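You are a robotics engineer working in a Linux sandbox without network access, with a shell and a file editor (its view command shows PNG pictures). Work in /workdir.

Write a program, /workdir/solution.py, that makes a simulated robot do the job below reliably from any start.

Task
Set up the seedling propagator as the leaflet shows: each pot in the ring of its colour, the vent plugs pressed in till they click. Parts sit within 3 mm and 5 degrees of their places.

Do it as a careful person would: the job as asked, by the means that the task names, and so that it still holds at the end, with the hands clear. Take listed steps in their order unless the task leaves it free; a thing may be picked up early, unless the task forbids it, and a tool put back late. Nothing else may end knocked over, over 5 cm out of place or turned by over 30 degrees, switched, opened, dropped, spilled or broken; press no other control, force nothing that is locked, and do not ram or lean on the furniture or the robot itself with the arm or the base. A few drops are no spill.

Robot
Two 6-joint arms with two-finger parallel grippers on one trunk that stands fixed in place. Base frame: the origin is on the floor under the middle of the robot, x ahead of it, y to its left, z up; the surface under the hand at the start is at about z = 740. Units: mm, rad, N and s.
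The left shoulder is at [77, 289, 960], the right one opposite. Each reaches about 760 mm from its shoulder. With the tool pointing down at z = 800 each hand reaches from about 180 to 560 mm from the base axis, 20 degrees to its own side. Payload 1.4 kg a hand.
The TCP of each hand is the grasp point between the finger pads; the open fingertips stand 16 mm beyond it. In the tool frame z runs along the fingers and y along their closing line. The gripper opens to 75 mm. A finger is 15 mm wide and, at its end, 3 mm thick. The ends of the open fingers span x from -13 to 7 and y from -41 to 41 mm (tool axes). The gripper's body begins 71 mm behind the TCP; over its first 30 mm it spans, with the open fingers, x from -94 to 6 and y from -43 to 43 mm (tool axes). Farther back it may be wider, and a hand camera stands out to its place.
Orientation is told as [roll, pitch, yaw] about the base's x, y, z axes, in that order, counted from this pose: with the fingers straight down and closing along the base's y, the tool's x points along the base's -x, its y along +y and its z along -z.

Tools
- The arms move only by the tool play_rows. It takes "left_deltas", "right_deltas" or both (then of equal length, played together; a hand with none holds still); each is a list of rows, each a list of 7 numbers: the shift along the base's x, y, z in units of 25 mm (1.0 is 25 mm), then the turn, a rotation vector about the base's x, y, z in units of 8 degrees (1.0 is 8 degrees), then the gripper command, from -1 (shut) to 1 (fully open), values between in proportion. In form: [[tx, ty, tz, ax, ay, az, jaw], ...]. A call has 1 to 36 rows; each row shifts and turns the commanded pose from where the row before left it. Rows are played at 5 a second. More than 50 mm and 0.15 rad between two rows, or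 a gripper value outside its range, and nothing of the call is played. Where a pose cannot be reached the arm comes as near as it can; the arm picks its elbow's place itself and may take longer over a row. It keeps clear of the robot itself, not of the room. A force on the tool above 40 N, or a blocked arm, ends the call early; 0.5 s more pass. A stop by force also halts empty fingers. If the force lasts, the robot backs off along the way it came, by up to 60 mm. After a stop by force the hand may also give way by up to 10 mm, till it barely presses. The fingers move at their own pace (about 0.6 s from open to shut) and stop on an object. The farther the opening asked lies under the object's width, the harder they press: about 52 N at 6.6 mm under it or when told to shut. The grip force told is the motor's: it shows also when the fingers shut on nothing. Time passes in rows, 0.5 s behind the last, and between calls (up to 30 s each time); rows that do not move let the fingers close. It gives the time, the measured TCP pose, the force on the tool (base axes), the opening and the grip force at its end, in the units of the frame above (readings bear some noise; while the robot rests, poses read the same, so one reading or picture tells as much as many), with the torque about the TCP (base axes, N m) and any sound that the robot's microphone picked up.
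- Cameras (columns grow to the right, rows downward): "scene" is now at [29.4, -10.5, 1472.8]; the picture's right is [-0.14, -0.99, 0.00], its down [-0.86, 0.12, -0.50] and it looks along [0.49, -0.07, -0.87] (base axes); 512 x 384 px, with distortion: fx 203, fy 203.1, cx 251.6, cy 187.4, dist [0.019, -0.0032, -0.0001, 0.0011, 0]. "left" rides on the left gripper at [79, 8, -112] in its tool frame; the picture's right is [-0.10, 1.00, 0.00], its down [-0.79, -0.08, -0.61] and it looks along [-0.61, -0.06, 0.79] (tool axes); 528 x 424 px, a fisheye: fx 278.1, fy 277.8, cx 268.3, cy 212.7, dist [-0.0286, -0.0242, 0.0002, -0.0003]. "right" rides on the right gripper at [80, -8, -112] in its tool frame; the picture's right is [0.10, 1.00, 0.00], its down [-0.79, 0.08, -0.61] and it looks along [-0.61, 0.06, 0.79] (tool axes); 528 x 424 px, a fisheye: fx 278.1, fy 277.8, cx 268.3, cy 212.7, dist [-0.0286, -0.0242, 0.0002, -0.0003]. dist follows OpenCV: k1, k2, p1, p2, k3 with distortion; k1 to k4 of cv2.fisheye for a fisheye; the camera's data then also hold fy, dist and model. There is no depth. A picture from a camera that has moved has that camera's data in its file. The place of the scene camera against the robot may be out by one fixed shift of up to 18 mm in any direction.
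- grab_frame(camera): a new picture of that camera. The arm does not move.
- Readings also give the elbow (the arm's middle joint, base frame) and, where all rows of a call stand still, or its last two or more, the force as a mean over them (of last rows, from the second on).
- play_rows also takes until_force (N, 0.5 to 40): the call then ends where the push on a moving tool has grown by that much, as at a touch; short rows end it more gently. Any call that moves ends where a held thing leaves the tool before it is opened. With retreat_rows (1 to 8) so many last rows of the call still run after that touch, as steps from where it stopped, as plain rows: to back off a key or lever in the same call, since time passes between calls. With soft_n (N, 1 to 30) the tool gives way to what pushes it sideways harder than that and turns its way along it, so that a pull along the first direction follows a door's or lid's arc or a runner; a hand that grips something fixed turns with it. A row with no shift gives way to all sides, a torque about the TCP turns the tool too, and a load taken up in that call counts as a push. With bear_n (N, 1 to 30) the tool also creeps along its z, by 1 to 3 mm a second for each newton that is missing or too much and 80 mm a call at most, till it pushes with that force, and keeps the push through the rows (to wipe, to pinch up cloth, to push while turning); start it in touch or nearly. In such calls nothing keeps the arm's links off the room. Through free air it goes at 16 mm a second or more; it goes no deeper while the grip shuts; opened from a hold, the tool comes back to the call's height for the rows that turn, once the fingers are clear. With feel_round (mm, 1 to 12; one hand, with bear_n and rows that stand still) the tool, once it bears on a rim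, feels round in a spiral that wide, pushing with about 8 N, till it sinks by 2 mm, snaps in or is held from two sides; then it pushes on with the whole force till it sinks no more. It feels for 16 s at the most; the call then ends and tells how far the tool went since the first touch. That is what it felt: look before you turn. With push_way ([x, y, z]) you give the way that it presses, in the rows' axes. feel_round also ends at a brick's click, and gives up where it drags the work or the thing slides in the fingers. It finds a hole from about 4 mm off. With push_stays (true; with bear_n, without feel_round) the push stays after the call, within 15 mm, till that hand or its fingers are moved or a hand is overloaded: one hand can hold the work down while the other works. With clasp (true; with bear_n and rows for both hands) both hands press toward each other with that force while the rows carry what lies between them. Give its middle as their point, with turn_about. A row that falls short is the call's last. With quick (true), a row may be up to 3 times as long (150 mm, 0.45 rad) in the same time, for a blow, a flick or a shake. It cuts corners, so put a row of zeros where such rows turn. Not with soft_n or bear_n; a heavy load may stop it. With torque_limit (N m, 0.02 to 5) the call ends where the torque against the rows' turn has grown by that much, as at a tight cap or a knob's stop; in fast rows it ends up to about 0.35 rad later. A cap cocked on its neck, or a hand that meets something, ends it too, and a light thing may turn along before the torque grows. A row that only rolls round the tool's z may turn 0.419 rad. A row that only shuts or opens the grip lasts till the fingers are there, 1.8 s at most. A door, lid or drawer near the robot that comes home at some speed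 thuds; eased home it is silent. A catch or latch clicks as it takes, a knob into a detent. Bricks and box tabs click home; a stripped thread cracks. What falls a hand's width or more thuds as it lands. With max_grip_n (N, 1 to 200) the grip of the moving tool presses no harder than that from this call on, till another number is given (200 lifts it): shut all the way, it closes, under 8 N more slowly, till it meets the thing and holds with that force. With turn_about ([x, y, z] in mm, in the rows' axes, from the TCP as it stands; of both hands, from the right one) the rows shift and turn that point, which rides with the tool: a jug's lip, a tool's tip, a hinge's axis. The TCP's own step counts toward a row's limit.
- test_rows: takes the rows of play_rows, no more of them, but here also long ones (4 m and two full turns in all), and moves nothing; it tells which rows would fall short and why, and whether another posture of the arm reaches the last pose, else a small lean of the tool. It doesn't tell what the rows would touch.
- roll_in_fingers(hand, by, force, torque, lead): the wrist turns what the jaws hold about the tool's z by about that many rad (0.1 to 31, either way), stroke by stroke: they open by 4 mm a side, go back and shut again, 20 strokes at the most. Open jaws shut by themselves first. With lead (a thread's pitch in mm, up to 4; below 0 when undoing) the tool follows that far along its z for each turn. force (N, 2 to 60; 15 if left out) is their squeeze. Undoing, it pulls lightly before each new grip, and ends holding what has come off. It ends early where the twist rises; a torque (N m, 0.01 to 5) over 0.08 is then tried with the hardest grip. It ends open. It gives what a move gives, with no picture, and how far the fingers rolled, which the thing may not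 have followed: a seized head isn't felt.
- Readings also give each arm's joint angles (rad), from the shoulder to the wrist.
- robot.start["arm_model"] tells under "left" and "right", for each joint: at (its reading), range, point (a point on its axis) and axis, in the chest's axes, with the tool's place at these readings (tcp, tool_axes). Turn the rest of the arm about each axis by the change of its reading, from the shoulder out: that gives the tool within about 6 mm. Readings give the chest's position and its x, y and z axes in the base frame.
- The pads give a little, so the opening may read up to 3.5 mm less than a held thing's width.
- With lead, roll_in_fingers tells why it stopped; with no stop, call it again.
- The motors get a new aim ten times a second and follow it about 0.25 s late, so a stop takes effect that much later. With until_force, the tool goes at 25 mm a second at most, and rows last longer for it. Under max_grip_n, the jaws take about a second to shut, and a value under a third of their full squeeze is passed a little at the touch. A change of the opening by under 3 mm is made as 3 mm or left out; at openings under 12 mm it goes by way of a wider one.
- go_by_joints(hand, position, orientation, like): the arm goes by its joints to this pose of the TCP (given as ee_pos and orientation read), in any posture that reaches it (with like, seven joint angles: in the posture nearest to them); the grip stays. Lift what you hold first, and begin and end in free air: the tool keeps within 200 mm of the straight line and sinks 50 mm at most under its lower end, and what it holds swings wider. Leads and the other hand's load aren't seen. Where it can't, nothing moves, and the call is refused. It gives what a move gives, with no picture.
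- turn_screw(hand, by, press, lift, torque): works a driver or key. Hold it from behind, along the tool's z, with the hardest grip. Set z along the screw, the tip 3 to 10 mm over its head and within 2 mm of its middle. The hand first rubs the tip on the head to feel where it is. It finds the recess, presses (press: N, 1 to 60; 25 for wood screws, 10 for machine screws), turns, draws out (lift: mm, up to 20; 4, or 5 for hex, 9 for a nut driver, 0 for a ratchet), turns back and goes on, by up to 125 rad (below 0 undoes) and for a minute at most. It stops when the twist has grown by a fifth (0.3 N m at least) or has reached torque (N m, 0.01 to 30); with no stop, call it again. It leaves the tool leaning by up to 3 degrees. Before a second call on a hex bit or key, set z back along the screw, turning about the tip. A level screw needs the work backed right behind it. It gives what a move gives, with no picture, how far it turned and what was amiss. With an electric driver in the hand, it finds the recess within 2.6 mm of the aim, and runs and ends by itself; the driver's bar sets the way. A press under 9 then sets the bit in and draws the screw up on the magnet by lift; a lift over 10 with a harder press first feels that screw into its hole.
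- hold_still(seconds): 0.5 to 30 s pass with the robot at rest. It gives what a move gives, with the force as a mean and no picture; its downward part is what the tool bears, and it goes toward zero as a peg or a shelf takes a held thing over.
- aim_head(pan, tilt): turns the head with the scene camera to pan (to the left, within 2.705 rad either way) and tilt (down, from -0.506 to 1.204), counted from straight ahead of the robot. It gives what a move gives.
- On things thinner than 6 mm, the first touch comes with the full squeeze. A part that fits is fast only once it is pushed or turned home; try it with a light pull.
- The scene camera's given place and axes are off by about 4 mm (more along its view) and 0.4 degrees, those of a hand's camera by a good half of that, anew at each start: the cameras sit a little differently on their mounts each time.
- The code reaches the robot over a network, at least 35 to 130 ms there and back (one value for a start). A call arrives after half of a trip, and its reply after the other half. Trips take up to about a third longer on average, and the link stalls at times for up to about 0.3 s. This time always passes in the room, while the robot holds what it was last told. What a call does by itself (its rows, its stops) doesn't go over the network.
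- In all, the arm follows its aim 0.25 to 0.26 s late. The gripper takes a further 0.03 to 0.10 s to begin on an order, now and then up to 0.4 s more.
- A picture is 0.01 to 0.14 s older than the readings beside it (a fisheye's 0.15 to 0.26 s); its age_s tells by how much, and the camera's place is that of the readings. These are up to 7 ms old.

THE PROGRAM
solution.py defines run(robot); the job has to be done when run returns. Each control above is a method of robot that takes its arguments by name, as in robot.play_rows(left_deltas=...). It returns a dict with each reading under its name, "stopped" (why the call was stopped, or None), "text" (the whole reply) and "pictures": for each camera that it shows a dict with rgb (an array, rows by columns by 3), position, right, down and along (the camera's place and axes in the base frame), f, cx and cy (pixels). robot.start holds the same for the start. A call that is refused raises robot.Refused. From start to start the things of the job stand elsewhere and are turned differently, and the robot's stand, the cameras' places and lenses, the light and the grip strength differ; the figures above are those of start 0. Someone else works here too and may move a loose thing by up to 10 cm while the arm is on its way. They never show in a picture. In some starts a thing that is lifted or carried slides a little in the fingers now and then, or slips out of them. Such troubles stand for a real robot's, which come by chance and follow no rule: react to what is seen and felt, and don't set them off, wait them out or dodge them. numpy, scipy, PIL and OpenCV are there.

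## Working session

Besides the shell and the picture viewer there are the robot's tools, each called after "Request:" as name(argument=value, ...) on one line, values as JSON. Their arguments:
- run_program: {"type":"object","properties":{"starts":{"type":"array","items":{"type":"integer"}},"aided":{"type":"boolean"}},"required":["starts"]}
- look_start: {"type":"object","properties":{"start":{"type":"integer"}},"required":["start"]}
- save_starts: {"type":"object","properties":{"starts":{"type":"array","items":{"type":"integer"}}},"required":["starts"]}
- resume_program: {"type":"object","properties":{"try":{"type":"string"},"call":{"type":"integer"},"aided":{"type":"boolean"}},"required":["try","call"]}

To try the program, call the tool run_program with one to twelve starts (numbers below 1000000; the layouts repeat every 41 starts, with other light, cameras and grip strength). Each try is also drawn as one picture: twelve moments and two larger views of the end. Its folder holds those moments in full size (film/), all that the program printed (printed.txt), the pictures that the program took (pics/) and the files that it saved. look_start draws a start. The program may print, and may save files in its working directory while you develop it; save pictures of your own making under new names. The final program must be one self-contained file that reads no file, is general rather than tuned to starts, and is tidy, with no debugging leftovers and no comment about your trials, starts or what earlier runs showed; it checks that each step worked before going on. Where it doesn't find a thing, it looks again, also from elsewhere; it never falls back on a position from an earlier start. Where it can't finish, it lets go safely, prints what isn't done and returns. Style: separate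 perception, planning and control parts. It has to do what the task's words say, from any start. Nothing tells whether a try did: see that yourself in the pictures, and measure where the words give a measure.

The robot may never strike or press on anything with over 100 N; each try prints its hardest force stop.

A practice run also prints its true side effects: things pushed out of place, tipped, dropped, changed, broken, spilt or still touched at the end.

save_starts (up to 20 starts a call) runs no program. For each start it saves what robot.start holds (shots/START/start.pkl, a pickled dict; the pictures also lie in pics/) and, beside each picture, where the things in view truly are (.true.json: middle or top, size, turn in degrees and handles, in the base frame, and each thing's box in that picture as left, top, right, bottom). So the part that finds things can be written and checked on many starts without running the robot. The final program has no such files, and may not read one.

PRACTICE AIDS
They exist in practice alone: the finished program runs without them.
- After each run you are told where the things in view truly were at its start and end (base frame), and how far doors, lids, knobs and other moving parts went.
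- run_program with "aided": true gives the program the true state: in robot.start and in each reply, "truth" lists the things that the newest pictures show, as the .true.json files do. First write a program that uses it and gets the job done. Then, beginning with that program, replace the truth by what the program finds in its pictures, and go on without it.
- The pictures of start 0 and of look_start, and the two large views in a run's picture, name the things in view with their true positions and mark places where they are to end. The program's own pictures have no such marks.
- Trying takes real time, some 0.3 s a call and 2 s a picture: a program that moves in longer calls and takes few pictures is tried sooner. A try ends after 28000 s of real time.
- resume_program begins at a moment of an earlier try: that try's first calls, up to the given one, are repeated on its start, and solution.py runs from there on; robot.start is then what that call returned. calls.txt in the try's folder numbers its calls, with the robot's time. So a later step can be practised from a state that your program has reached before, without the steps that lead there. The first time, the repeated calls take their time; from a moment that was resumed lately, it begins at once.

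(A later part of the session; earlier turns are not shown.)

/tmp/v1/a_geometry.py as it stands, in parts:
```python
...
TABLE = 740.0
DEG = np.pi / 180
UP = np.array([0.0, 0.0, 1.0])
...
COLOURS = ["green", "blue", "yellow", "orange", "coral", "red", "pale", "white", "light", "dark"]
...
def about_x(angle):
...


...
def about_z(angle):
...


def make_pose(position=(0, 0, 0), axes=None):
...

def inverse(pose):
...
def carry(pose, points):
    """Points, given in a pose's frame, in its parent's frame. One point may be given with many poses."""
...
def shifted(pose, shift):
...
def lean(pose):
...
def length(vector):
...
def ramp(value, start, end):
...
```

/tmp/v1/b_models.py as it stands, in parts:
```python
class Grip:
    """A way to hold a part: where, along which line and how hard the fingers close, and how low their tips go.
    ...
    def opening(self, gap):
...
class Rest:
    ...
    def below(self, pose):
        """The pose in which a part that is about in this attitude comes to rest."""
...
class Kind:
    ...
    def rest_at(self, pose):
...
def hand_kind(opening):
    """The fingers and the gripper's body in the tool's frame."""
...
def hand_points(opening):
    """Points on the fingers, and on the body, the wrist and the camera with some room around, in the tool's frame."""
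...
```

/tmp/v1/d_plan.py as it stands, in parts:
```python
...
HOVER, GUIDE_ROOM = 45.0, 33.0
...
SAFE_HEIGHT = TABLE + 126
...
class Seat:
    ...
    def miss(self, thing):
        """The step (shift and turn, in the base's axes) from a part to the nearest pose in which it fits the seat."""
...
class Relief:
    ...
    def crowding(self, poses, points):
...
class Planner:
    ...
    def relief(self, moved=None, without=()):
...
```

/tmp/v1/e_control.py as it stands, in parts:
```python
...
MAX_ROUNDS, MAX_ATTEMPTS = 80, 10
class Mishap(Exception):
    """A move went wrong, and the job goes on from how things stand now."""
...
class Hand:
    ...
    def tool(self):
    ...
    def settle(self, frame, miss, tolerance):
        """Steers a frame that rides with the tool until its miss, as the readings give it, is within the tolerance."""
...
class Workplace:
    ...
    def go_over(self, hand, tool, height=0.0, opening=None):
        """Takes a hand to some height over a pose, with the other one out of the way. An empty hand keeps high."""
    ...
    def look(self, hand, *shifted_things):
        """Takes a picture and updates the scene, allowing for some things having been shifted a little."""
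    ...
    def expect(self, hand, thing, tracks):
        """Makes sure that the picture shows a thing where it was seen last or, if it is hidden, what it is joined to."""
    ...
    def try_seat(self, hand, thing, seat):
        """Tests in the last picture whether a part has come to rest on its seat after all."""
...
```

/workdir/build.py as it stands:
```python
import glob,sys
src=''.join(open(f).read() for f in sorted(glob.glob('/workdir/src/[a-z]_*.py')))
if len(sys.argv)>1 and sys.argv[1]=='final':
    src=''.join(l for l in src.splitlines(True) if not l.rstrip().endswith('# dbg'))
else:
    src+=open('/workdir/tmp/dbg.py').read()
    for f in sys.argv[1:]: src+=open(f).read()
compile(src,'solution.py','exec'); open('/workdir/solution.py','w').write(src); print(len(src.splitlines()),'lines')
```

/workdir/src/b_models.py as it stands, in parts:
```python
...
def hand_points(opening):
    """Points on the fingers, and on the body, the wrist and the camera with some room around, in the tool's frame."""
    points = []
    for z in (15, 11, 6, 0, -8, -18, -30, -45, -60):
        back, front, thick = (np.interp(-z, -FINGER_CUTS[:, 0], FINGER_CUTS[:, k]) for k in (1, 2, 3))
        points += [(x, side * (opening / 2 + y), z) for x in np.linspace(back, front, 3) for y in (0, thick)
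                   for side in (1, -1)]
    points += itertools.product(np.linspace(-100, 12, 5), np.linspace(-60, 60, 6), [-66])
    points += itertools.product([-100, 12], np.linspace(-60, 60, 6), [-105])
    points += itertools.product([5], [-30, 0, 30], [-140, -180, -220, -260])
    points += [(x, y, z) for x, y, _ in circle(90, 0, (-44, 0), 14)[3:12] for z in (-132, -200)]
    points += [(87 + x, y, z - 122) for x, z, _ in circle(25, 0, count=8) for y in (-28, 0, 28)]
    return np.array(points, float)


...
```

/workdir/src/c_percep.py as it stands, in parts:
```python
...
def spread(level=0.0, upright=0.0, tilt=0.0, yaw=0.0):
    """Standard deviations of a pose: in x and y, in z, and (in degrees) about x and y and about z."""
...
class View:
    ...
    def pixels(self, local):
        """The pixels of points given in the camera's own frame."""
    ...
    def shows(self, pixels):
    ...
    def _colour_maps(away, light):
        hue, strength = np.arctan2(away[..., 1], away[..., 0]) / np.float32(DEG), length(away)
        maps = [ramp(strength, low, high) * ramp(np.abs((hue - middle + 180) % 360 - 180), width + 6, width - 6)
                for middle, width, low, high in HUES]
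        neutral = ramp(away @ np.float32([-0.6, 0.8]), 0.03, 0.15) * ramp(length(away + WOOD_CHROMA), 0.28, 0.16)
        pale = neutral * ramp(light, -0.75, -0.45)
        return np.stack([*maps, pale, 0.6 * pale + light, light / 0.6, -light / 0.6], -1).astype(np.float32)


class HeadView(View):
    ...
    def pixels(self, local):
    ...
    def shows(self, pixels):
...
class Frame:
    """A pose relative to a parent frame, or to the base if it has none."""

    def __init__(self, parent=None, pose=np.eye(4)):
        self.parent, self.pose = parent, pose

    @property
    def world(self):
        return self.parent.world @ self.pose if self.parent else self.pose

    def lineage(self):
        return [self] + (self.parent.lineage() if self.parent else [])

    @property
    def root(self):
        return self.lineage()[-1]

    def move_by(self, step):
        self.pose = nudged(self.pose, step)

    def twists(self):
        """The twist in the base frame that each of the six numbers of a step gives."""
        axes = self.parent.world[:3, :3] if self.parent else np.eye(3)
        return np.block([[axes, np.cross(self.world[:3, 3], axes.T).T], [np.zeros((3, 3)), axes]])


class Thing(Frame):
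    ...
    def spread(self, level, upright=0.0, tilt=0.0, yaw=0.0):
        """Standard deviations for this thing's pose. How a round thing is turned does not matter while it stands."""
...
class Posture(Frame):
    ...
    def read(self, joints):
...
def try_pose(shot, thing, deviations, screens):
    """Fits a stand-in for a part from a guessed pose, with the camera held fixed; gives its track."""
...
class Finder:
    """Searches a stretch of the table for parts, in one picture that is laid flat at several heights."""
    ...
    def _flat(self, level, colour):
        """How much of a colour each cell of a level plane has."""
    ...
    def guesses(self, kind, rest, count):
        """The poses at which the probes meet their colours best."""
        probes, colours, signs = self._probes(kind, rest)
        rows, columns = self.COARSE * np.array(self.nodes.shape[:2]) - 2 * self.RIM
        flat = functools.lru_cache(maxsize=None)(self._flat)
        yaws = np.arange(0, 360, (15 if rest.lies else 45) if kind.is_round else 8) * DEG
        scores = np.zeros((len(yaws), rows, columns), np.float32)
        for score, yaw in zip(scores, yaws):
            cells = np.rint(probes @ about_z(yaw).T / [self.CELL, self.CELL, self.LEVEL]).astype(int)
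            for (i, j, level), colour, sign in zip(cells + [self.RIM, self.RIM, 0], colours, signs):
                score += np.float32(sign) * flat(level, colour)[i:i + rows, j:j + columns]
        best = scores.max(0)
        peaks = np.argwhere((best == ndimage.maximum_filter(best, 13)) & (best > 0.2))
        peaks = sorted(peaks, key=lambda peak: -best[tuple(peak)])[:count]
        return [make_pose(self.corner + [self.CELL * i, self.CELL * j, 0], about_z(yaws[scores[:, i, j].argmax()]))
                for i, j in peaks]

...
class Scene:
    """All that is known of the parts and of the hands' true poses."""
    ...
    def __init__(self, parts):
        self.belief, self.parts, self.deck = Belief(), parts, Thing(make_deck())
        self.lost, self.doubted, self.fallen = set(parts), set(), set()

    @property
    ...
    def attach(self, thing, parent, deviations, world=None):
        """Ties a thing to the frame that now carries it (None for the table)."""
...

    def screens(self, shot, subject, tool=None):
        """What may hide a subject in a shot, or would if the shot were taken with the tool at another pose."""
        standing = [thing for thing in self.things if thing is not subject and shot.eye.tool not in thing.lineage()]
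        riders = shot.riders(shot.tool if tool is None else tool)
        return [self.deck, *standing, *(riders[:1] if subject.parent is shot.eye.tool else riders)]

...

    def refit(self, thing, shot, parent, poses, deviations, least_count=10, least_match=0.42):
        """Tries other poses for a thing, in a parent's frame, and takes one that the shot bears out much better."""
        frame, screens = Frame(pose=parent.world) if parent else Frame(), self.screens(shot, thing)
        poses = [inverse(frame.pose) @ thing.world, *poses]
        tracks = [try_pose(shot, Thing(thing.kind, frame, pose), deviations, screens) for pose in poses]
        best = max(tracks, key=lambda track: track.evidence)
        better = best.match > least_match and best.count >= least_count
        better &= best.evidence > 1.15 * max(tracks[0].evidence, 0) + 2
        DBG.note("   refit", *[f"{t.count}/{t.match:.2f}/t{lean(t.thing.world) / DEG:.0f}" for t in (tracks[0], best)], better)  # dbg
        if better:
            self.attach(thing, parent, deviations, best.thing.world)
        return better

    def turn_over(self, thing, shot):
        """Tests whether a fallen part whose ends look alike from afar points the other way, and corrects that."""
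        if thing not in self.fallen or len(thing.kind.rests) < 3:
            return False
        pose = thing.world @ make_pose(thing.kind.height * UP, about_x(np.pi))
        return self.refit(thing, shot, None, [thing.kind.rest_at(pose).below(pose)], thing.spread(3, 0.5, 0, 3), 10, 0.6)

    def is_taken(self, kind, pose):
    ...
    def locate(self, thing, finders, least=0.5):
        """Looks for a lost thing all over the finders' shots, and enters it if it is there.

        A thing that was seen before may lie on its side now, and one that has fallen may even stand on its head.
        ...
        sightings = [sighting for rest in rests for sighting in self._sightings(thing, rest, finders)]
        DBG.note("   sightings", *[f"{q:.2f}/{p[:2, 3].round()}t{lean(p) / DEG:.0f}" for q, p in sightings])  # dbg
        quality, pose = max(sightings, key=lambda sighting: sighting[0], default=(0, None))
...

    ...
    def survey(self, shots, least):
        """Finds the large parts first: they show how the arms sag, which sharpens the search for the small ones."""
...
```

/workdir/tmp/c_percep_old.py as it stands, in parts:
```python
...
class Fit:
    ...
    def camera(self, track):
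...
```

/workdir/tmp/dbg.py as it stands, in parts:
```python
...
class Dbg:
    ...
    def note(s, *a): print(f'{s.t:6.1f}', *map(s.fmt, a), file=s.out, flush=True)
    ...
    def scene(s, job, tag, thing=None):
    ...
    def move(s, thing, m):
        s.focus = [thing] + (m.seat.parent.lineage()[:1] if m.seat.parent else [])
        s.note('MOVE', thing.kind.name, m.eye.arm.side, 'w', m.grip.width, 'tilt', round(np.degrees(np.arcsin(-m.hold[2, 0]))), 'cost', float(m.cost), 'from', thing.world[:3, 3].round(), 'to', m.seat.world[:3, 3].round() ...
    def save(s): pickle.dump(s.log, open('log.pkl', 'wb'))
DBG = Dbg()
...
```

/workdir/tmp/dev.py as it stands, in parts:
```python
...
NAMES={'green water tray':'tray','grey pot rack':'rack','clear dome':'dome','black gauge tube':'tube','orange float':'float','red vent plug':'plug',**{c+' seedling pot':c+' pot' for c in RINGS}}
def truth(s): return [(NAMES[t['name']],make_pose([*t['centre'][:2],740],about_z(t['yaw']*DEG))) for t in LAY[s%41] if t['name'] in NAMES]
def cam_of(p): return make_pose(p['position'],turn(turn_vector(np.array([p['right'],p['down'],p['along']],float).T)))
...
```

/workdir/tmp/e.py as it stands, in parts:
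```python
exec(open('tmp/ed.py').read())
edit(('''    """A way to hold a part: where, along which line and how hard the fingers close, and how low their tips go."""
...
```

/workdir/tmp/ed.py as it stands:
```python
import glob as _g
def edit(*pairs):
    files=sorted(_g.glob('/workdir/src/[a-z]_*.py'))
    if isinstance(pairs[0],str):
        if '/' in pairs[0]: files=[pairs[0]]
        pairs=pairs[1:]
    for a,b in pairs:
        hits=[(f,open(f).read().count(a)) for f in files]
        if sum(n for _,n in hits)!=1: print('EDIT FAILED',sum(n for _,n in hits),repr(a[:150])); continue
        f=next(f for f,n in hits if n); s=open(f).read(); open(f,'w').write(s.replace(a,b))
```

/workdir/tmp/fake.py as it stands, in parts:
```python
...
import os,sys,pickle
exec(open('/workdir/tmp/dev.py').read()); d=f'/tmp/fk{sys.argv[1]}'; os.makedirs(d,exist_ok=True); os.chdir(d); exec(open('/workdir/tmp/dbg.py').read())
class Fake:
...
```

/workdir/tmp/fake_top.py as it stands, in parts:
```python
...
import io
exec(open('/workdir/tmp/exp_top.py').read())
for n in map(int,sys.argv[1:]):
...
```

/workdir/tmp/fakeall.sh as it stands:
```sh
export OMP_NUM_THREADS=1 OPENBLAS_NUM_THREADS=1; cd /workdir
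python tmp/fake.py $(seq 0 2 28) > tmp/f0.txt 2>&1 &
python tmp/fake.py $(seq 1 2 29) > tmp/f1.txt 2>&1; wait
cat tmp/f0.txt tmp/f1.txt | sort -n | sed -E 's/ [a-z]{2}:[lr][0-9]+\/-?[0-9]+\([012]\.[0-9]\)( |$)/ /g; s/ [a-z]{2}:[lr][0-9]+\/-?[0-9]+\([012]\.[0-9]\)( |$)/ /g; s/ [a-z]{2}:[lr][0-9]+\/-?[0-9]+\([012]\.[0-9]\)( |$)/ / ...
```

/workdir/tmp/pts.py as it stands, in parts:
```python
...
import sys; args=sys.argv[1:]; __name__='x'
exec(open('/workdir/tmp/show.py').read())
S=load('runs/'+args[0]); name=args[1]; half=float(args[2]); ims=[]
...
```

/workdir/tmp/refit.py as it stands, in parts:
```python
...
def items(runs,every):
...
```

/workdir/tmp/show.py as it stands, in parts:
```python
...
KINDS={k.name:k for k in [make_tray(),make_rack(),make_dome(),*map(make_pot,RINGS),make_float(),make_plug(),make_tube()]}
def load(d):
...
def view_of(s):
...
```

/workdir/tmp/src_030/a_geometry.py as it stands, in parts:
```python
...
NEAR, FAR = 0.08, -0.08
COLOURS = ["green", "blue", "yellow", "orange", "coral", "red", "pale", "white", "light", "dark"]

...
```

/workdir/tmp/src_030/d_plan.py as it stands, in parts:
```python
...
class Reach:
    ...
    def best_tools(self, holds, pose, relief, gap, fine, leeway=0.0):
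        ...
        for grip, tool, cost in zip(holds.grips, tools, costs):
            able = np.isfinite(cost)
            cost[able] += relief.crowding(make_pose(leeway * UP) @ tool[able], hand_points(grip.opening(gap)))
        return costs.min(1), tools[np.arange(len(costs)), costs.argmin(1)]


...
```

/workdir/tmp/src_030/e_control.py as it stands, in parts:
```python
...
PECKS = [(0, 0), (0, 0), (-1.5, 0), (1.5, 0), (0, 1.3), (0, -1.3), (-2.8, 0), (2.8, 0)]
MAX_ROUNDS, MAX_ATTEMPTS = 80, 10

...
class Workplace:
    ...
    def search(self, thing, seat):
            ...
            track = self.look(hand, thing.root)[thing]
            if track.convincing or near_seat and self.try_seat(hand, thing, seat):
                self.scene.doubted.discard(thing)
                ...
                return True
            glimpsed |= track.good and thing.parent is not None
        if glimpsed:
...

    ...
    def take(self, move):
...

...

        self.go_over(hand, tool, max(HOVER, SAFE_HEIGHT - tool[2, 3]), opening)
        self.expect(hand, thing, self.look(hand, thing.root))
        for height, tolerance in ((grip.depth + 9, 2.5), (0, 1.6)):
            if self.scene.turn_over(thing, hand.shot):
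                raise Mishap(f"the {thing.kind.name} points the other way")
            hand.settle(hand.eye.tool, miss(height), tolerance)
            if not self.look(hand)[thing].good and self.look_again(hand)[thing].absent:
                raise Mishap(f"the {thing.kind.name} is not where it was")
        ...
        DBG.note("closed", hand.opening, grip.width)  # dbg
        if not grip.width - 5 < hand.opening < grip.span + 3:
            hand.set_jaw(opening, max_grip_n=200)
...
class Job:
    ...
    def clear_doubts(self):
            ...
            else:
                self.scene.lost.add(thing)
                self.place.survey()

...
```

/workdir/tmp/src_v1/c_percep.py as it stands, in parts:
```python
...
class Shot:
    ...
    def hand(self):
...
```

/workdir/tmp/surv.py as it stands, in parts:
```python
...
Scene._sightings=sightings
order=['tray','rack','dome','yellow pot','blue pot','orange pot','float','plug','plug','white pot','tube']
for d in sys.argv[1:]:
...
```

```bash
cd /workdir && export OMP_NUM_THREADS=1 OPENBLAS_NUM_THREADS=1 && python - <<'EOF'
exec(open('tmp/ed.py').read())
edit(('''"pale", "white", "light", "dark"]''','''"pale", "white", "light", "dark", "wood"]'''),
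('''        return np.stack([*maps, pale, 0.6 * pale + light, light / 0.6, -light / 0.6], -1).astype(np.float32)''',
'''        maps += [pale, 0.6 * pale + light, light / 0.6, -light / 0.6, ramp(strength, 0.15, 0.09)]
        return np.stack(maps, -1).astype(np.float32)'''),
('''        """The poses at which the probes meet their colours best."""''','''        """The poses, with the table's wood around them, at which the probes meet their colours best."""'''),
('''        best = scores.max(0)
''','''        wood = ndimage.uniform_filter(flat(0, COLOURS.index("wood")), int(2 * (kind.hull.radius + 25) / self.CELL))
        best = scores.max(0) * (wood[self.RIM:-self.RIM, self.RIM:-self.RIM] > 0.08)
'''),
('''    def refit(self, thing, shot, parent, poses, deviations, least_count=10, least_match=0.42):
        """Tries other poses for a thing, in a parent's frame, and takes one that the shot bears out much better."""
        frame, screens = Frame(pose=parent.world) if parent else Frame(), self.screens(shot, thing)
        poses = [inverse(frame.pose) @ thing.world, *poses]
        tracks = [try_pose(shot, Thing(thing.kind, frame, pose), deviations, screens) for pose in poses]
''','''    def _try_poses(self, thing, shot, parent, poses, deviations):
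        """The tracks of a thing fitted from its present pose and from others, given in a parent's frame."""
        frame, screens = Frame(pose=parent.world) if parent else Frame(), self.screens(shot, thing)
        return [try_pose(shot, Thing(thing.kind, frame, pose), deviations, screens)
                for pose in [inverse(frame.pose) @ thing.world, *poses]]

    def refit(self, thing, shot, parent, poses, deviations, least_count=10, least_match=0.42):
        """Tries other poses for a thing, and takes one that the shot bears out much better."""
        tracks = self._try_poses(thing, shot, parent, poses, deviations)
'''),
('''    def turn_over(self, thing, shot):
        """Tests whether a fallen part whose ends look alike from afar points the other way, and corrects that."""
        if thing not in self.fallen or len(thing.kind.rests) < 3:
            return False
        pose = thing.world @ make_pose(thing.kind.height * UP, about_x(np.pi))
        return self.refit(thing, shot, None, [thing.kind.rest_at(pose).below(pose)], thing.spread(3, 0.5, 0, 3), 10, 0.6)
''','''    def reconsider(self, thing, shot):
        """Tests from close by whether a fallen part rests otherwise than it seemed to from afar, and corrects that."""
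        if thing not in self.fallen or thing.parent or not thing.kind.is_round:
            return False
        axis, kind = thing.world[:3, 2], thing.kind
        poses = [make_pose(TABLE * UP, about_z(np.arctan2(axis[1], axis[0]) + yaw * DEG)) @ rest.pose
                 for rest in kind.rests for yaw in range(0, 360, 30 if rest.lies else 360)]
        poses = [shifted(pose, (thing.middle - carry(pose, kind.hull.centre)) * [1, 1, 0]) for pose in poses]
        tracks = self._try_poses(thing, shot, None, poses, spread(3, 0.5, 0, 8))
        best = max(tracks, key=lambda track: track.balance)
        found = best.thing
        better = best.match > 0.7 and best.balance > tracks[0].balance + 4 and found.world[:3, 2] @ axis < 0.9
        DBG.note("   refit", *[f"{t.count}/{t.match:.2f}/t{lean(t.thing.world) / DEG:.0f}" for t in (tracks[0], best)], better)  # dbg
        if better:
            self.attach(thing, None, found.spread(3, yaw=3), found.rest.below(found.world))
        return better
'''),
('''    @property
    def in_view(self):''','''    @property
    def balance(self):
        """The number of edge points that are borne out, less that of the others."""
        return self.count * (2 * self.match - 1)

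    @property
    def in_view(self):'''),
('''        self.go_over(hand, tool, max(HOVER, SAFE_HEIGHT - tool[2, 3]), opening)
        self.expect(hand, thing, self.look(hand, thing.root))
        for height, tolerance in ((grip.depth + 9, 2.5), (0, 1.6)):
            if self.scene.turn_over(thing, hand.shot):
                raise Mishap(f"the {thing.kind.name} points the other way")
            hand.settle(hand.eye.tool, miss(height), tolerance)
            if not self.look(hand)[thing].good and''','''        def look(*shifted_things):
            tracks = self.look(hand, *shifted_things)
            if self.scene.reconsider(thing, hand.shot):
                raise Mishap(f"the {thing.kind.name} rests otherwise than it seemed to")
            return tracks

        self.go_over(hand, tool, max(HOVER, SAFE_HEIGHT - tool[2, 3]), opening)
        self.expect(hand, thing, look(thing.root))
        for height, tolerance in ((grip.depth + 9, 2.5), (0, 1.6)):
            hand.settle(hand.eye.tool, miss(height), tolerance)
            if not look()[thing].good and'''),
('''            if track.convincing or near_seat and self.try_seat(hand, thing, seat):''',
'''            if self.scene.reconsider(thing, hand.shot) or track.convincing or near_seat and self.try_seat(hand, thing, seat):'''),
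('''glimpsed |= track.good and thing.parent is not None''','''glimpsed |= track.match > 0.3 and thing.parent is not None'''),
('''MAX_ROUNDS, MAX_ATTEMPTS = 80, 10''','''MAX_ROUNDS, MAX_ATTEMPTS = 100, 16'''),
('''        self.lost, self.doubted, self.fallen = set(parts), set(), set()
''','''        self.lost, self.doubted, self.fallen, self.refuted = set(parts), set(), set(), []
'''),
('''        DBG.note("   sightings"''','''        sightings = [(quality - 0.2 * any(other is kind and length(place - pose[:2, 3]) < 25 for other, place in self.refuted),
                      pose) for quality, pose in sightings]
        DBG.note("   sightings"'''),
('''                self.scene.lost.add(thing)
                self.place.survey()''','''                self.scene.give_up(thing)
                self.place.survey()'''),
('''    def screens(self, shot, subject, tool=None):''','''    def give_up(self, thing):
        """Notes that a close look did not find a thing where it was thought to be."""
        self.lost.add(thing)
        self.refuted.append((thing.kind, thing.world[:2, 3]))

    def screens(self, shot, subject, tool=None):'''))
EOF
cat > tmp/woodt.py <<'EOF'
import sys; args=sys.argv[1:]; __name__='x'
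exec(open('/workdir/tmp/show.py').read())
res=[]
for d in args:
    S=load(d); n0=int(d.split('start')[1]); T=truth(n0); best={}
    for n in range(1,11):
        s=S[n]; class_=type('Sh',(),{}); Sh=class_(); Sh.camera=cam_of(s['pic']); Sh.view=view_of(s)
        F=Finder(Sh,Scene.WHOLE_TABLE); w=F._flat(0,COLOURS.index('wood'))
        for i,(name,P) in enumerate(T+[('orange pot',make_pose([388,-727,740]))]*(n0%41==16)):
            k=KINDS[name]; px=Sh.view.pixels(carry(inverse(Sh.camera),P[:3,3]))
            if not Sh.view.shows(px) or length(Sh.camera[:3,3]-P[:3,3])>560: continue
            c=((P[:2,3]-F.corner[:2])/3).round().astype(int)+45
            best.setdefault((i,name),[]).append(ndimage.uniform_filter(w,int(2*(k.hull.radius+25)/3))[c[0],c[1]])
    worst=sorted((np.median(v),k[1],np.round(v,2).tolist()) for k,v in best.items())[:2]; print(d[5:],[(round(float(a),2),b,c) for a,b,c in worst][:1+(n0==16)])
EOF
python tmp/woodt.py runs/030* runs/029* runs/028* 2>&1 | sed 's/0000[0-9]*//g; s/9999[0-9]*//g' | cut -c1-200
```

```text
030_start10 [(0.47, 'tray', [0.34, 0.5, 0.50, 0.37, 0.28, 0.51, 0.46])]
030_start16 [(0.05, 'orange pot', [0.05]), (0.4, 'tray', [0.49, 0.4, 0.33, 0.38, 0.46, 0.34])]
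030_start3 [(0.45, 'tray', [0.4, 0.54, 0.41, 0.49])]
030_start7 [(0.43, 'tray', [0.28, 0.28, 0.5, 0.46, 0.4, 0.33, 0.57, 0.56])]
029_start43 [(0.5, 'tray', [0.2, 0.5, 0.50, 0.41, 0.58, 0.56])]
029_start45 [(0.45, 'tray', [0.38, 0.50, 0.28, 0.31, 0.50, 0.52])]
029_start48 [(0.43, 'tray', [0.28, 0.28, 0.49, 0.43, 0.41, 0.31, 0.56, 0.51])]
029_start50 [(0.49, 'tray', [0.34, 0.57, 0.49, 0.37, 0.33, 0.56, 0.49])]
029_start57 [(0.04, 'orange pot', [0.03])]
029_start59 [(0.36, 'tray', [0.31, 0.40, 0.27, 0.28, 0.54, 0.50])]
029_start61 [(0.48, 'tray', [0.37, 0.5, 0.50, 0.46, 0.55, 0.43])]
029_start65 [(0.43, 'tray', [0.34, 0.51, 0.34, 0.50])]
029_start68 [(0.4, 'tray', [0.37, 0.40, 0.31, 0.38, 0.49, 0.43])]
029_start70 [(0.52, 'tray', [0.5, 0.46, 0.28, 0.54, 0.55, 0.54])]
028_start0 [(0.46, 'tray', [0.43, 0.41, 0.5, 0.46, 0.40, 0.49, 0.46])]
028_start19 [(0.49, 'tray', [0.47, 0.5, 0.28, 0.28, 0.57, 0.54])]
028_start22 [(0.41, 'tray', [0.50, 0.38, 0.40, 0.31, 0.51, 0.52, 0.36])]
028_start25 [(0.46, 'tray', [0.52, 0.54, 0.31, 0.23, 0.47, 0.43])]
028_start5 [(0.45, 'tray', [0.44, 0.4, 0.54, 0.43])]
028_start6 [(0.42, 'tray', [0.25, 0.40, 0.49, 0.43, 0.50, 0.38])]
```

```bash
cd /workdir && export OMP_NUM_THREADS=1 OPENBLAS_NUM_THREADS=1 && python - <<'EOF'
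exec(open('tmp/ed.py').read())
edit(('''self.RIM:-self.RIM] > 0.08)''','''self.RIM:-self.RIM] > 0.12)'''),
('''        better = best.match > 0.7 and best.balance > tracks[0].balance + 4 and found.world[:3, 2] @ axis < 0.9
''','''        better = best.match > 0.7 and best.count > 20 and best.balance > tracks[0].balance + 4
        better &= found.world[:3, 2] @ axis < 0.9
'''))
EOF
cat > tmp/recon.py <<'EOF'
# replays reconsider on the pictures before each grasp of round parts; prints changes against the true tilt
import sys; args=sys.argv[1:]; __name__='x'
exec(open('/workdir/tmp/show.py').read())
import re
class DBG:
    def note(*a): DBG.last=a[1:]
tot=0
for run in args:
    S=load('runs/'+run); T=open(f'runs/{run}/dbg.txt').read()
    for blk in T.split(' MOVE ')[1:]:
        name=re.match(r'(.*?) (left|right)',blk)[1]
        if name in('rack','tray','dome'): continue
        for n in map(int,re.findall(r' #(\d+) ',blk.split(' closed ')[0].split('MISHAP')[0])):
            s=S[n]; things=[Thing(KINDS[k],pose=T_) for k,T_,*_ in s['things']]
            own=min((t for t in things if t.kind.name==name),key=lambda t:length(t.middle-s['tool'][:3,3]))
            sc=Scene(things); sc.lost=set(); sc.fallen={own}; sc.screens=lambda shot,th:[t for t in things if t is not th]+[Thing(hand_kind(round(s['opening'])),pose=s['tool'])]
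            class Sh: view=view_of(s); camera=s['cam']
            t0=time.time(); r=sc.reconsider(own,Sh); tot+=1
            tt=min((t for t in s['truth'] if NAMES.get(t['name'])==name),key=lambda t:length(own.middle-t['centre']),default={'tilt':None})
            if r or (tt['tilt'] is not None and abs(tt['tilt']-lean(own.world)/DEG)>30): print(run,n,name,DBG.last,'true tilt',tt['tilt'],f'{time.time()-t0:.1f}s')
print(tot)
EOF
python tmp/recon.py 030_start10 030_start3 029_start43 > /tmp/o1 & python tmp/recon.py 030_start7 030_start16 029_start45 028_start0 > /tmp/o2; wait; cat /tmp/o1 /tmp/o2
```

```text
030_start10 85 tube ('60/0.87/t90', '52/1.00/t90', np.True_) true tilt 90 0.4s
030_start10 86 tube ('70/0.71/t90', '58/0.84/t90', np.True_) true tilt 90 0.4s
030_start10 95 tube ('51/0.82/t0', '42/1.00/t180', np.True_) true tilt 180 0.2s
030_start10 96 tube ('68/0.84/t0', '57/1.00/t180', np.True_) true tilt 180 0.4s
030_start10 97 tube ('81/0.80/t0', '68/0.96/t180', np.True_) true tilt 180 0.3s
030_start3 61 tube ('70/1.00/t90', '81/1.00/t90', np.True_) true tilt 90 0.3s
030_start3 62 tube ('76/0.99/t90', '90/0.98/t90', np.True_) true tilt 90 0.3s
030_start3 68 tube ('59/0.86/t90', '51/1.00/t90', np.True_) true tilt 90 0.3s
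030_start3 69 tube ('68/0.82/t90', '56/1.00/t90', np.True_) true tilt 90 0.4s
030_start3 73 tube ('70/0.84/t90', '60/0.98/t90', np.True_) true tilt 90 0.3s
030_start3 74 tube ('76/0.82/t90', '63/0.97/t90', np.True_) true tilt 90 0.3s
030_start3 120 tube ('59/0.86/t90', '50/1.00/t90', np.True_) true tilt 90 0.4s
030_start3 121 tube ('68/0.65/t90', '54/0.81/t90', np.True_) true tilt 90 0.2s
030_start3 130 tube ('50/0.82/t0', '41/1.00/t180', np.True_) true tilt 180 0.2s
030_start3 131 tube ('68/0.84/t0', '57/1.00/t180', np.True_) true tilt 180 0.3s
030_start3 132 tube ('78/0.85/t0', '66/1.00/t180', np.True_) true tilt 180 0.3s
127
030_start7 35 white pot ('155/0.00/t0', '57/0.00/t80', np.False_) true tilt 81 0.4s
030_start7 36 white pot ('155/0.00/t0', '57/0.00/t80', np.False_) true tilt 81 0.4s
030_start7 88 tube ('36/0.86/t180', '56/0.99/t0', np.True_) true tilt 0 0.2s
030_start16 190 orange pot ('77/0.45/t81', '74/0.47/t80', np.False_) true tilt 0 0.3s
030_start16 191 orange pot ('103/0.07/t81', '90/0.17/t81', np.False_) true tilt 0 0.4s
030_start16 192 orange pot ('103/0.08/t81', '90/0.17/t81', np.False_) true tilt 0 0.3s
030_start16 193 orange pot ('104/0.07/t81', '97/0.16/t80', np.False_) true tilt 0 0.4s
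030_start16 194 orange pot ('104/0.07/t81', '91/0.21/t81', np.False_) true tilt 0 0.5s
167
```

```bash
cd /workdir && cat > tmp/hist.py <<'EOF'
# usage: hist.py run name : true pose changes of a thing over the shots
import sys,pickle,numpy as np
L=pickle.load(open(f'/workdir/runs/{sys.argv[1]}/log.pkl','rb')); last={}
for e in L:
    if e[0]=='shot':
        for t in e[6]:
            if sys.argv[2] in t['name']:
                c=np.array(t['centre']); k=t['name']
                if k not in last or np.abs(c-last[k][0]).max()>3: print('#',e[2],round(e[7]),k,c,t['tilt'],'(seen before at #%s)'%(last[k][1] if k in last else None))
                last[k]=(c,e[2])
EOF
python tmp/hist.py 030_start7 "white seedling pot" | head -5;  awk '$1>=190 && $1<=262' runs/030_start7/dbg.txt | grep -v "lower" | cut -c1-170
```

```text
# 1 20 white seedling pot [ 317. -203.  773.] 0 (seen before at #None)
# 23 168 white seedling pot [ 320. -205.  794.] 1 (seen before at #22)
# 24 183 white seedling pot [ 534. -159.  860.] 88 (seen before at #23)
# 25 192 white seedling pot [ 541. -159.  836.] 90 (seen before at #24)
# 26 197 white seedling pot [ 637. -118.  761.] 81 (seen before at #25)
 192.4   #25 m7 tube 65/0.18 e[303.7  48.9   2.6]t89.5/0
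 192.4    refit 63/0.23/t90 59/0.29/t78 False
 196.7   #26 m3 tube 81/0.07 e[304.2  47.6 -11.1]t90.0/0
 196.7 released [-2.9  4.6 16. ][-0.   0.   0.6] fault 16.89
 196.7 MOVE orange pot right w 42 tilt -40 cost 3.79 from [ 279. -310.  740.] to [ 405. -232.  771.] cpu 44
 211.3   #27 m3 orange pot 103/0.85 e[-0.3 -1.5  0. ]t0.0/0
 213.7   #28 m1 orange pot 131/0.87 e[-0.4 -1.7  0. ]t0.0/0
 215.6   #29 m1 orange pot 152/0.94 e[-0.4 -1.7  0. ]t0.0/0
 215.6 grasp miss [-0.6  0.1  0. ][ 0. -0.  0.]
 217.8 closed 40.3 42
 217.8   #30 m1 orange pot 139/0.95 e[-0.3 -1.3  0.1]t0.2/0
 219.6   #31 m1 orange pot 135/0.97 e[-0.2 -1.8  0.4]t1.3/1
 231.1   #32 m2 orange pot 133/0.86 e[ 0.2 -1.9  0.2]t79.1/79 BAD dome:0.40 white pot:0.00
 238.4   #33 m5 orange pot 133/0.96 e[-0.7 -1.7 -0.2]t80.9/81 BAD white pot:0.05
 242.9   #34 m3 orange pot 63/0.83 e[-0.5 -1.2 -0.6]t81.6/81 BAD dome:0.38 white pot:0.00 tube:0.10
 242.9 released [-1.  -2.8 15.7][-0.6  1.  -0.3] fault 16.82
 242.9 MOVE white pot left w 42 tilt -45 cost 3.02 from [ 315. -204.  740.] to [ 351. -178.  771.] cpu 47
```

```bash
cd /workdir && awk '$1>=139 && $1<=190' runs/030_start7/dbg.txt | grep -v "lower" | cut -c1-190; python tmp/show.py 030_start7 0.9 3 19 20 21 22 23 24
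```

```text
 139.6   #18 m3 float 50/0.95 e[-0.8  0.2 -0.1]t89.9/90
 139.6 released [-2.2  1.4 16. ][-0.  -0.1  0.1] fault 16.18
 139.6 MOVE tube right w 22 tilt -35 cost 4.8 from [ 244. -207.  740.] to [ 567. -142.  767.] cpu 39
 157.1   #19 m3 tube 49/0.82 e[-1.4 -2.5 -0. ]t0.0/0
 160.9   #20 m2 tube 63/0.98 e[-1.3 -2.  -0. ]t0.0/0
 164.0   #21 m2 tube 73/0.80 e[-1.2 -1.9 -0. ]t0.0/0
 165.6 grasp miss [0.2 0.6 0.4][ 0.1 -0.2  0. ]
 166.8 closed 24.2 22
 166.8   #22 m2 tube 71/0.86 e[-1.2 -1.9  1.6]t0.5/0
 168.5   #23 m1 tube 67/0.38 e[ 1.9 -0.7 21. ]t0.4/0
 168.5    refit 61/0.97/t2 62/0.98/t13 False
 182.6   #24 m2 tube 68/0.13 e[294.   49.1  26.7]t87.6/0
 182.6    refit 62/0.24/t88 63/0.29/t76 False
```

View /workdir/tmp/m.png

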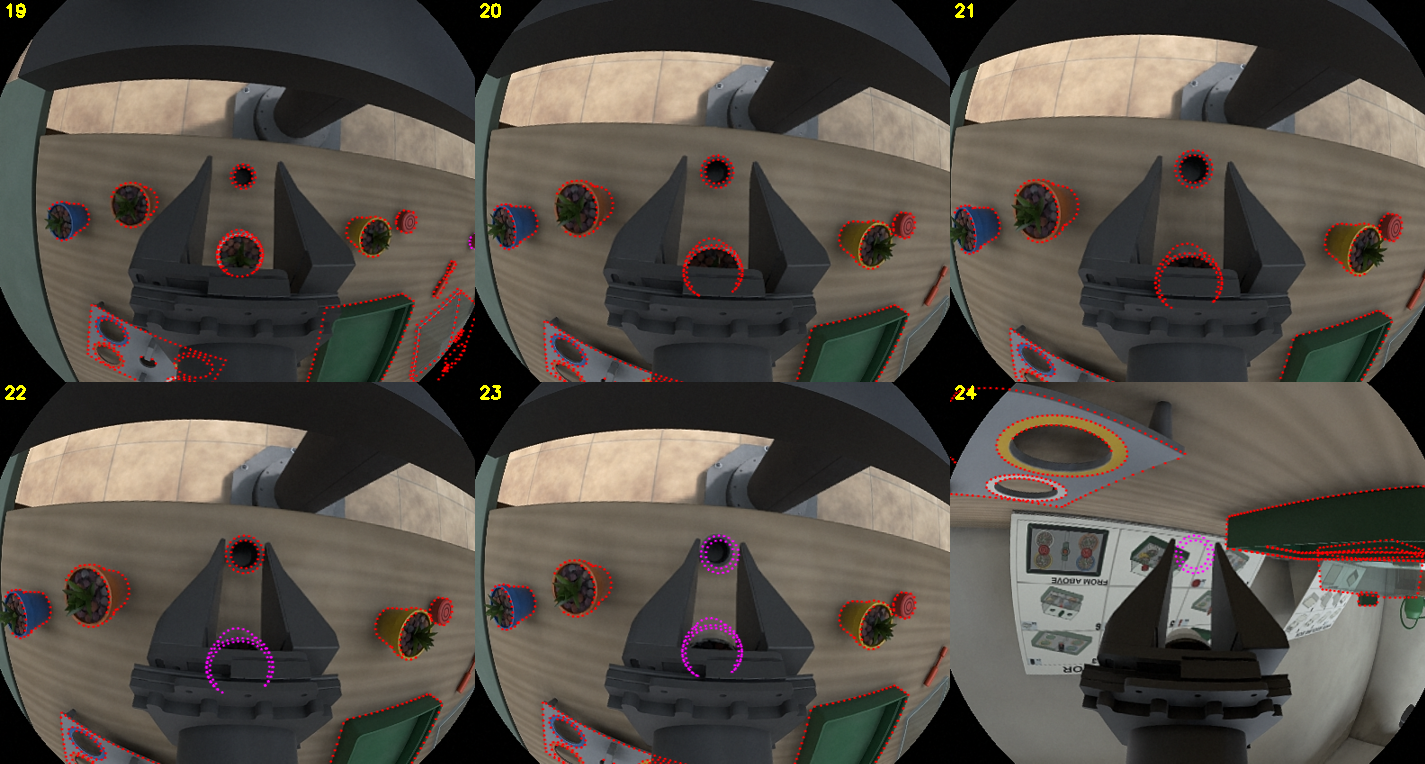

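```bash
cd /workdir && grep -h " closed " runs/02[3-9]*/dbg.txt runs/030*/dbg.txt | awk '{k=$4; d=$3-$4; n[k]++; v[k]=v[k]" "d} END{for(k in n) print k, n[k], v[k]}' | python -c "
import sys,numpy as np
for l in sys.stdin:
    w=l.split(); v=np.sort(np.array(w[2:],float)).round(1); print(w[0],w[1],v[:4],np.median(v),v[-6:])"; grep -n "hand_points" src/*.py
```

```text
7 30 [0.  0.1 0.1 0.1] 0.3 [0.4 0.4 0.4 0.4 0.4 0.4]
10 6 [-0.4 -0.3 -0.2 -0.2] -0.2 [-0.4 -0.3 -0.2 -0.2 -0.2 -0.1]
12 58 [-1.7 -1.7 -1.7 -1.7] -1.5 [-1.4 -1.4 -1.4 -1.4 -1.3 -1.2]
13 17 [0.4 0.4 0.4 0.4] 0.5 [0.6 0.6 0.6 0.6 0.7 0.7]
16 1 [-2.8] -2.8 [-2.8]
22 55 [-1.9 -1.9 -1.8 -1.8] -1.3 [-1.1 -1.1 -1.1 -1.1  2.2 18. ]
26 14 [-1.  -1.  -0.9 -0.9] -0.9 [-0.9 -0.9 -0.8 -0.8 -0.8 -0.6]
28 67 [-1.9 -1.8 -1.8 -1.8] -1.6 [-1.5 -1.5 -1.5 -1.4 -1.4 17.8]
42 133 [-2.  -1.9 -1.8 -1.8] -1.4 [-1.1 -1.  -1.  -1.  -1.  -0.9]
47 15 [0.4 0.4 0.5 0.5] 0.5 [0.5 0.5 0.6 0.6 0.6 0.6]
src/b_models.py:215:def hand_points(opening):
src/d_plan.py:128:        points = carry(grip.tool(tilt), hand_points(grip.opening(APPROACH_GAP)))
src/d_plan.py:174:            cost[able] += relief.crowding(make_pose(leeway * UP) @ tool[able], hand_points(grip.opening(gap)))
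src/d_plan.py:263:        points = hand_points(bare.grip.opening(APPROACH_GAP))
src/d_plan.py:343:        return np.vstack([hand_points(round(opening)), *(carry(held.pose, points) for points in load)])
```

```bash
cd /workdir && export OMP_NUM_THREADS=1 OPENBLAS_NUM_THREADS=1 && python - <<'EOF'
exec(open('tmp/ed.py').read())
edit(('''def hand_points(opening):''','''def hand_points(*openings):'''),
('''    for z in (15, 11, 6, 0, -8, -18, -30, -45, -60):
        back''','''    for opening, z in itertools.product(openings, (15, 11, 6, 0, -8, -18, -30, -45, -60)):
        back'''),
('''            able = np.isfinite(cost)
            cost[able] += relief.crowding(make_pose(leeway * UP) @ tool[able], hand_points(grip.opening(gap)))''',
'''            able, points = np.isfinite(cost), hand_points(grip.width, grip.opening(gap))
            cost[able] += relief.crowding(make_pose(leeway * UP) @ tool[able], points)'''),
('''grip.width - 5 < hand.opening < grip.span + 3''','''grip.width - 4.5 < hand.opening < grip.span + 1.5'''))
s=open('tmp/dbg.py').read()
s=s.replace("""'cpu', round(time.process_time()))
    def save""","""'span', round(m.grip.span), 'cpu', round(time.process_time()))
    def save""")
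open('tmp/dbg.py','w').write(s)
s=open('tmp/exp_top.py').read()
open('tmp/exp_skew.py','w').write(s+'''
_gi=Grip.__init__
def gi(s,*a,**k):
    _gi(s,*a,**k)
    if k.get('skew'): s.cost-=10*abs(k['skew'])+1.5
Grip.__init__=gi
''')
EOF
time bash tmp/fakeall.sh
```

```text
0 sim 567  17 tr:r10/15(8.3)> do:l47/35(2.8) 
1 sim 516  9 or:r42/35(3.2) do:l47/40(9.0)> do:r47/35(3.0) 
2 sim 486  15 do:r13/35(2.7) 
3 sim 548  13 do:l47/10(0.0) 
4 sim 519  13 tu:r22/-25(5.3)> pl:l28/10(0.0) 
5 sim 735  22 tr:r10/20(28.7)> bl:r42/10(3.2)> ye:r42/10(3.5)> ra:r26/45(6.8)> pl:l28/20(3.4)> do:l13/55(10.8)> pl:l28/20(4.2)> 
6 sim 534  15 ra:r26/25(4.1) do:l13/25(5.6)> 
7 sim 538  11 do:l47/25(0.9) 
8 sim 570  9 tr:r10/15(14.8)> do:l13/45(16.7)> do:r13/50(9.0)> 
9 sim 518  15 do:l47/25(0.8) 
10 sim 561  11 do:l13/25(1.0) pl:r28/-10(4.5) 
11 sim 528  9 do:l13/10(0.1) 
12 sim 484  13 ye:r42/40(4.6) 
13 sim 573  16 wh:r42/50(8.1)> do:l47/35(11.7)> do:l13/45(7.3) pl:l28/40(4.4)
14 sim 568  13 tr:r10/15(16.3)> ra:r7/40(4.3) do:l47/20(4.0)> 
15 sim 557  10 tr:l10/25(18.3)> ra:r26/40(7.6) or:r42/35(3.0) pl:l28/35(3.8)
16 sim 508  13 do:l13/40(5.1) 
17 sim 603  16 tu:l22/35(3.4) wh:l42/45(7.5) ye:r42/10(4.1)> do:l13/40(4.9) 
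18 sim 494  10 do:l47/40(4.4) 
19 sim 526  10 do:l13/20(0.4) 
20 sim 512  11 do:l13/10(3.9)> 
21 sim 539  13 do:l13/15(0.2) 
22 sim 564  17 ra:r7/35(3.9) do:l47/25(4.0)> pl:r28/50(8.4)> 
23 sim 560  16 ye:r42/40(5.5)> 
24 sim 509  15 do:l47/10(0.0) 
25 sim 498  11 do:l13/20(0.7) 
26 sim 571  18 wh:r42/10(3.3)> ra:r16/45(20.2)> ye:r42/40(4.4) do:l13/45(8.2)> 
27 sim 527  11 ra:r26/25(3.7)> or:r42/35(3.3) 
28 sim 567  18 tu:r22/-45(5.7)> fl:r12/-50(5.4)> bl:r42/-10(3.6) 
29 sim 479  14 or:r42/-10(5.0) 
real	3m29.461s
user	6m36.100s
sys	0m6.913s
```

```bash
cd /workdir && export OMP_NUM_THREADS=1 OPENBLAS_NUM_THREADS=1 && python build.py && python tmp/smoke.py 028_start6 30 2 | tail -2; python build.py tmp/exp_skew.py
```

```text
2219 lines
 132.4   #30 m2 rack 466/0.90 e[ 0.3 -4.4  0.6]y-0.4t0.1/0

2247 lines
```

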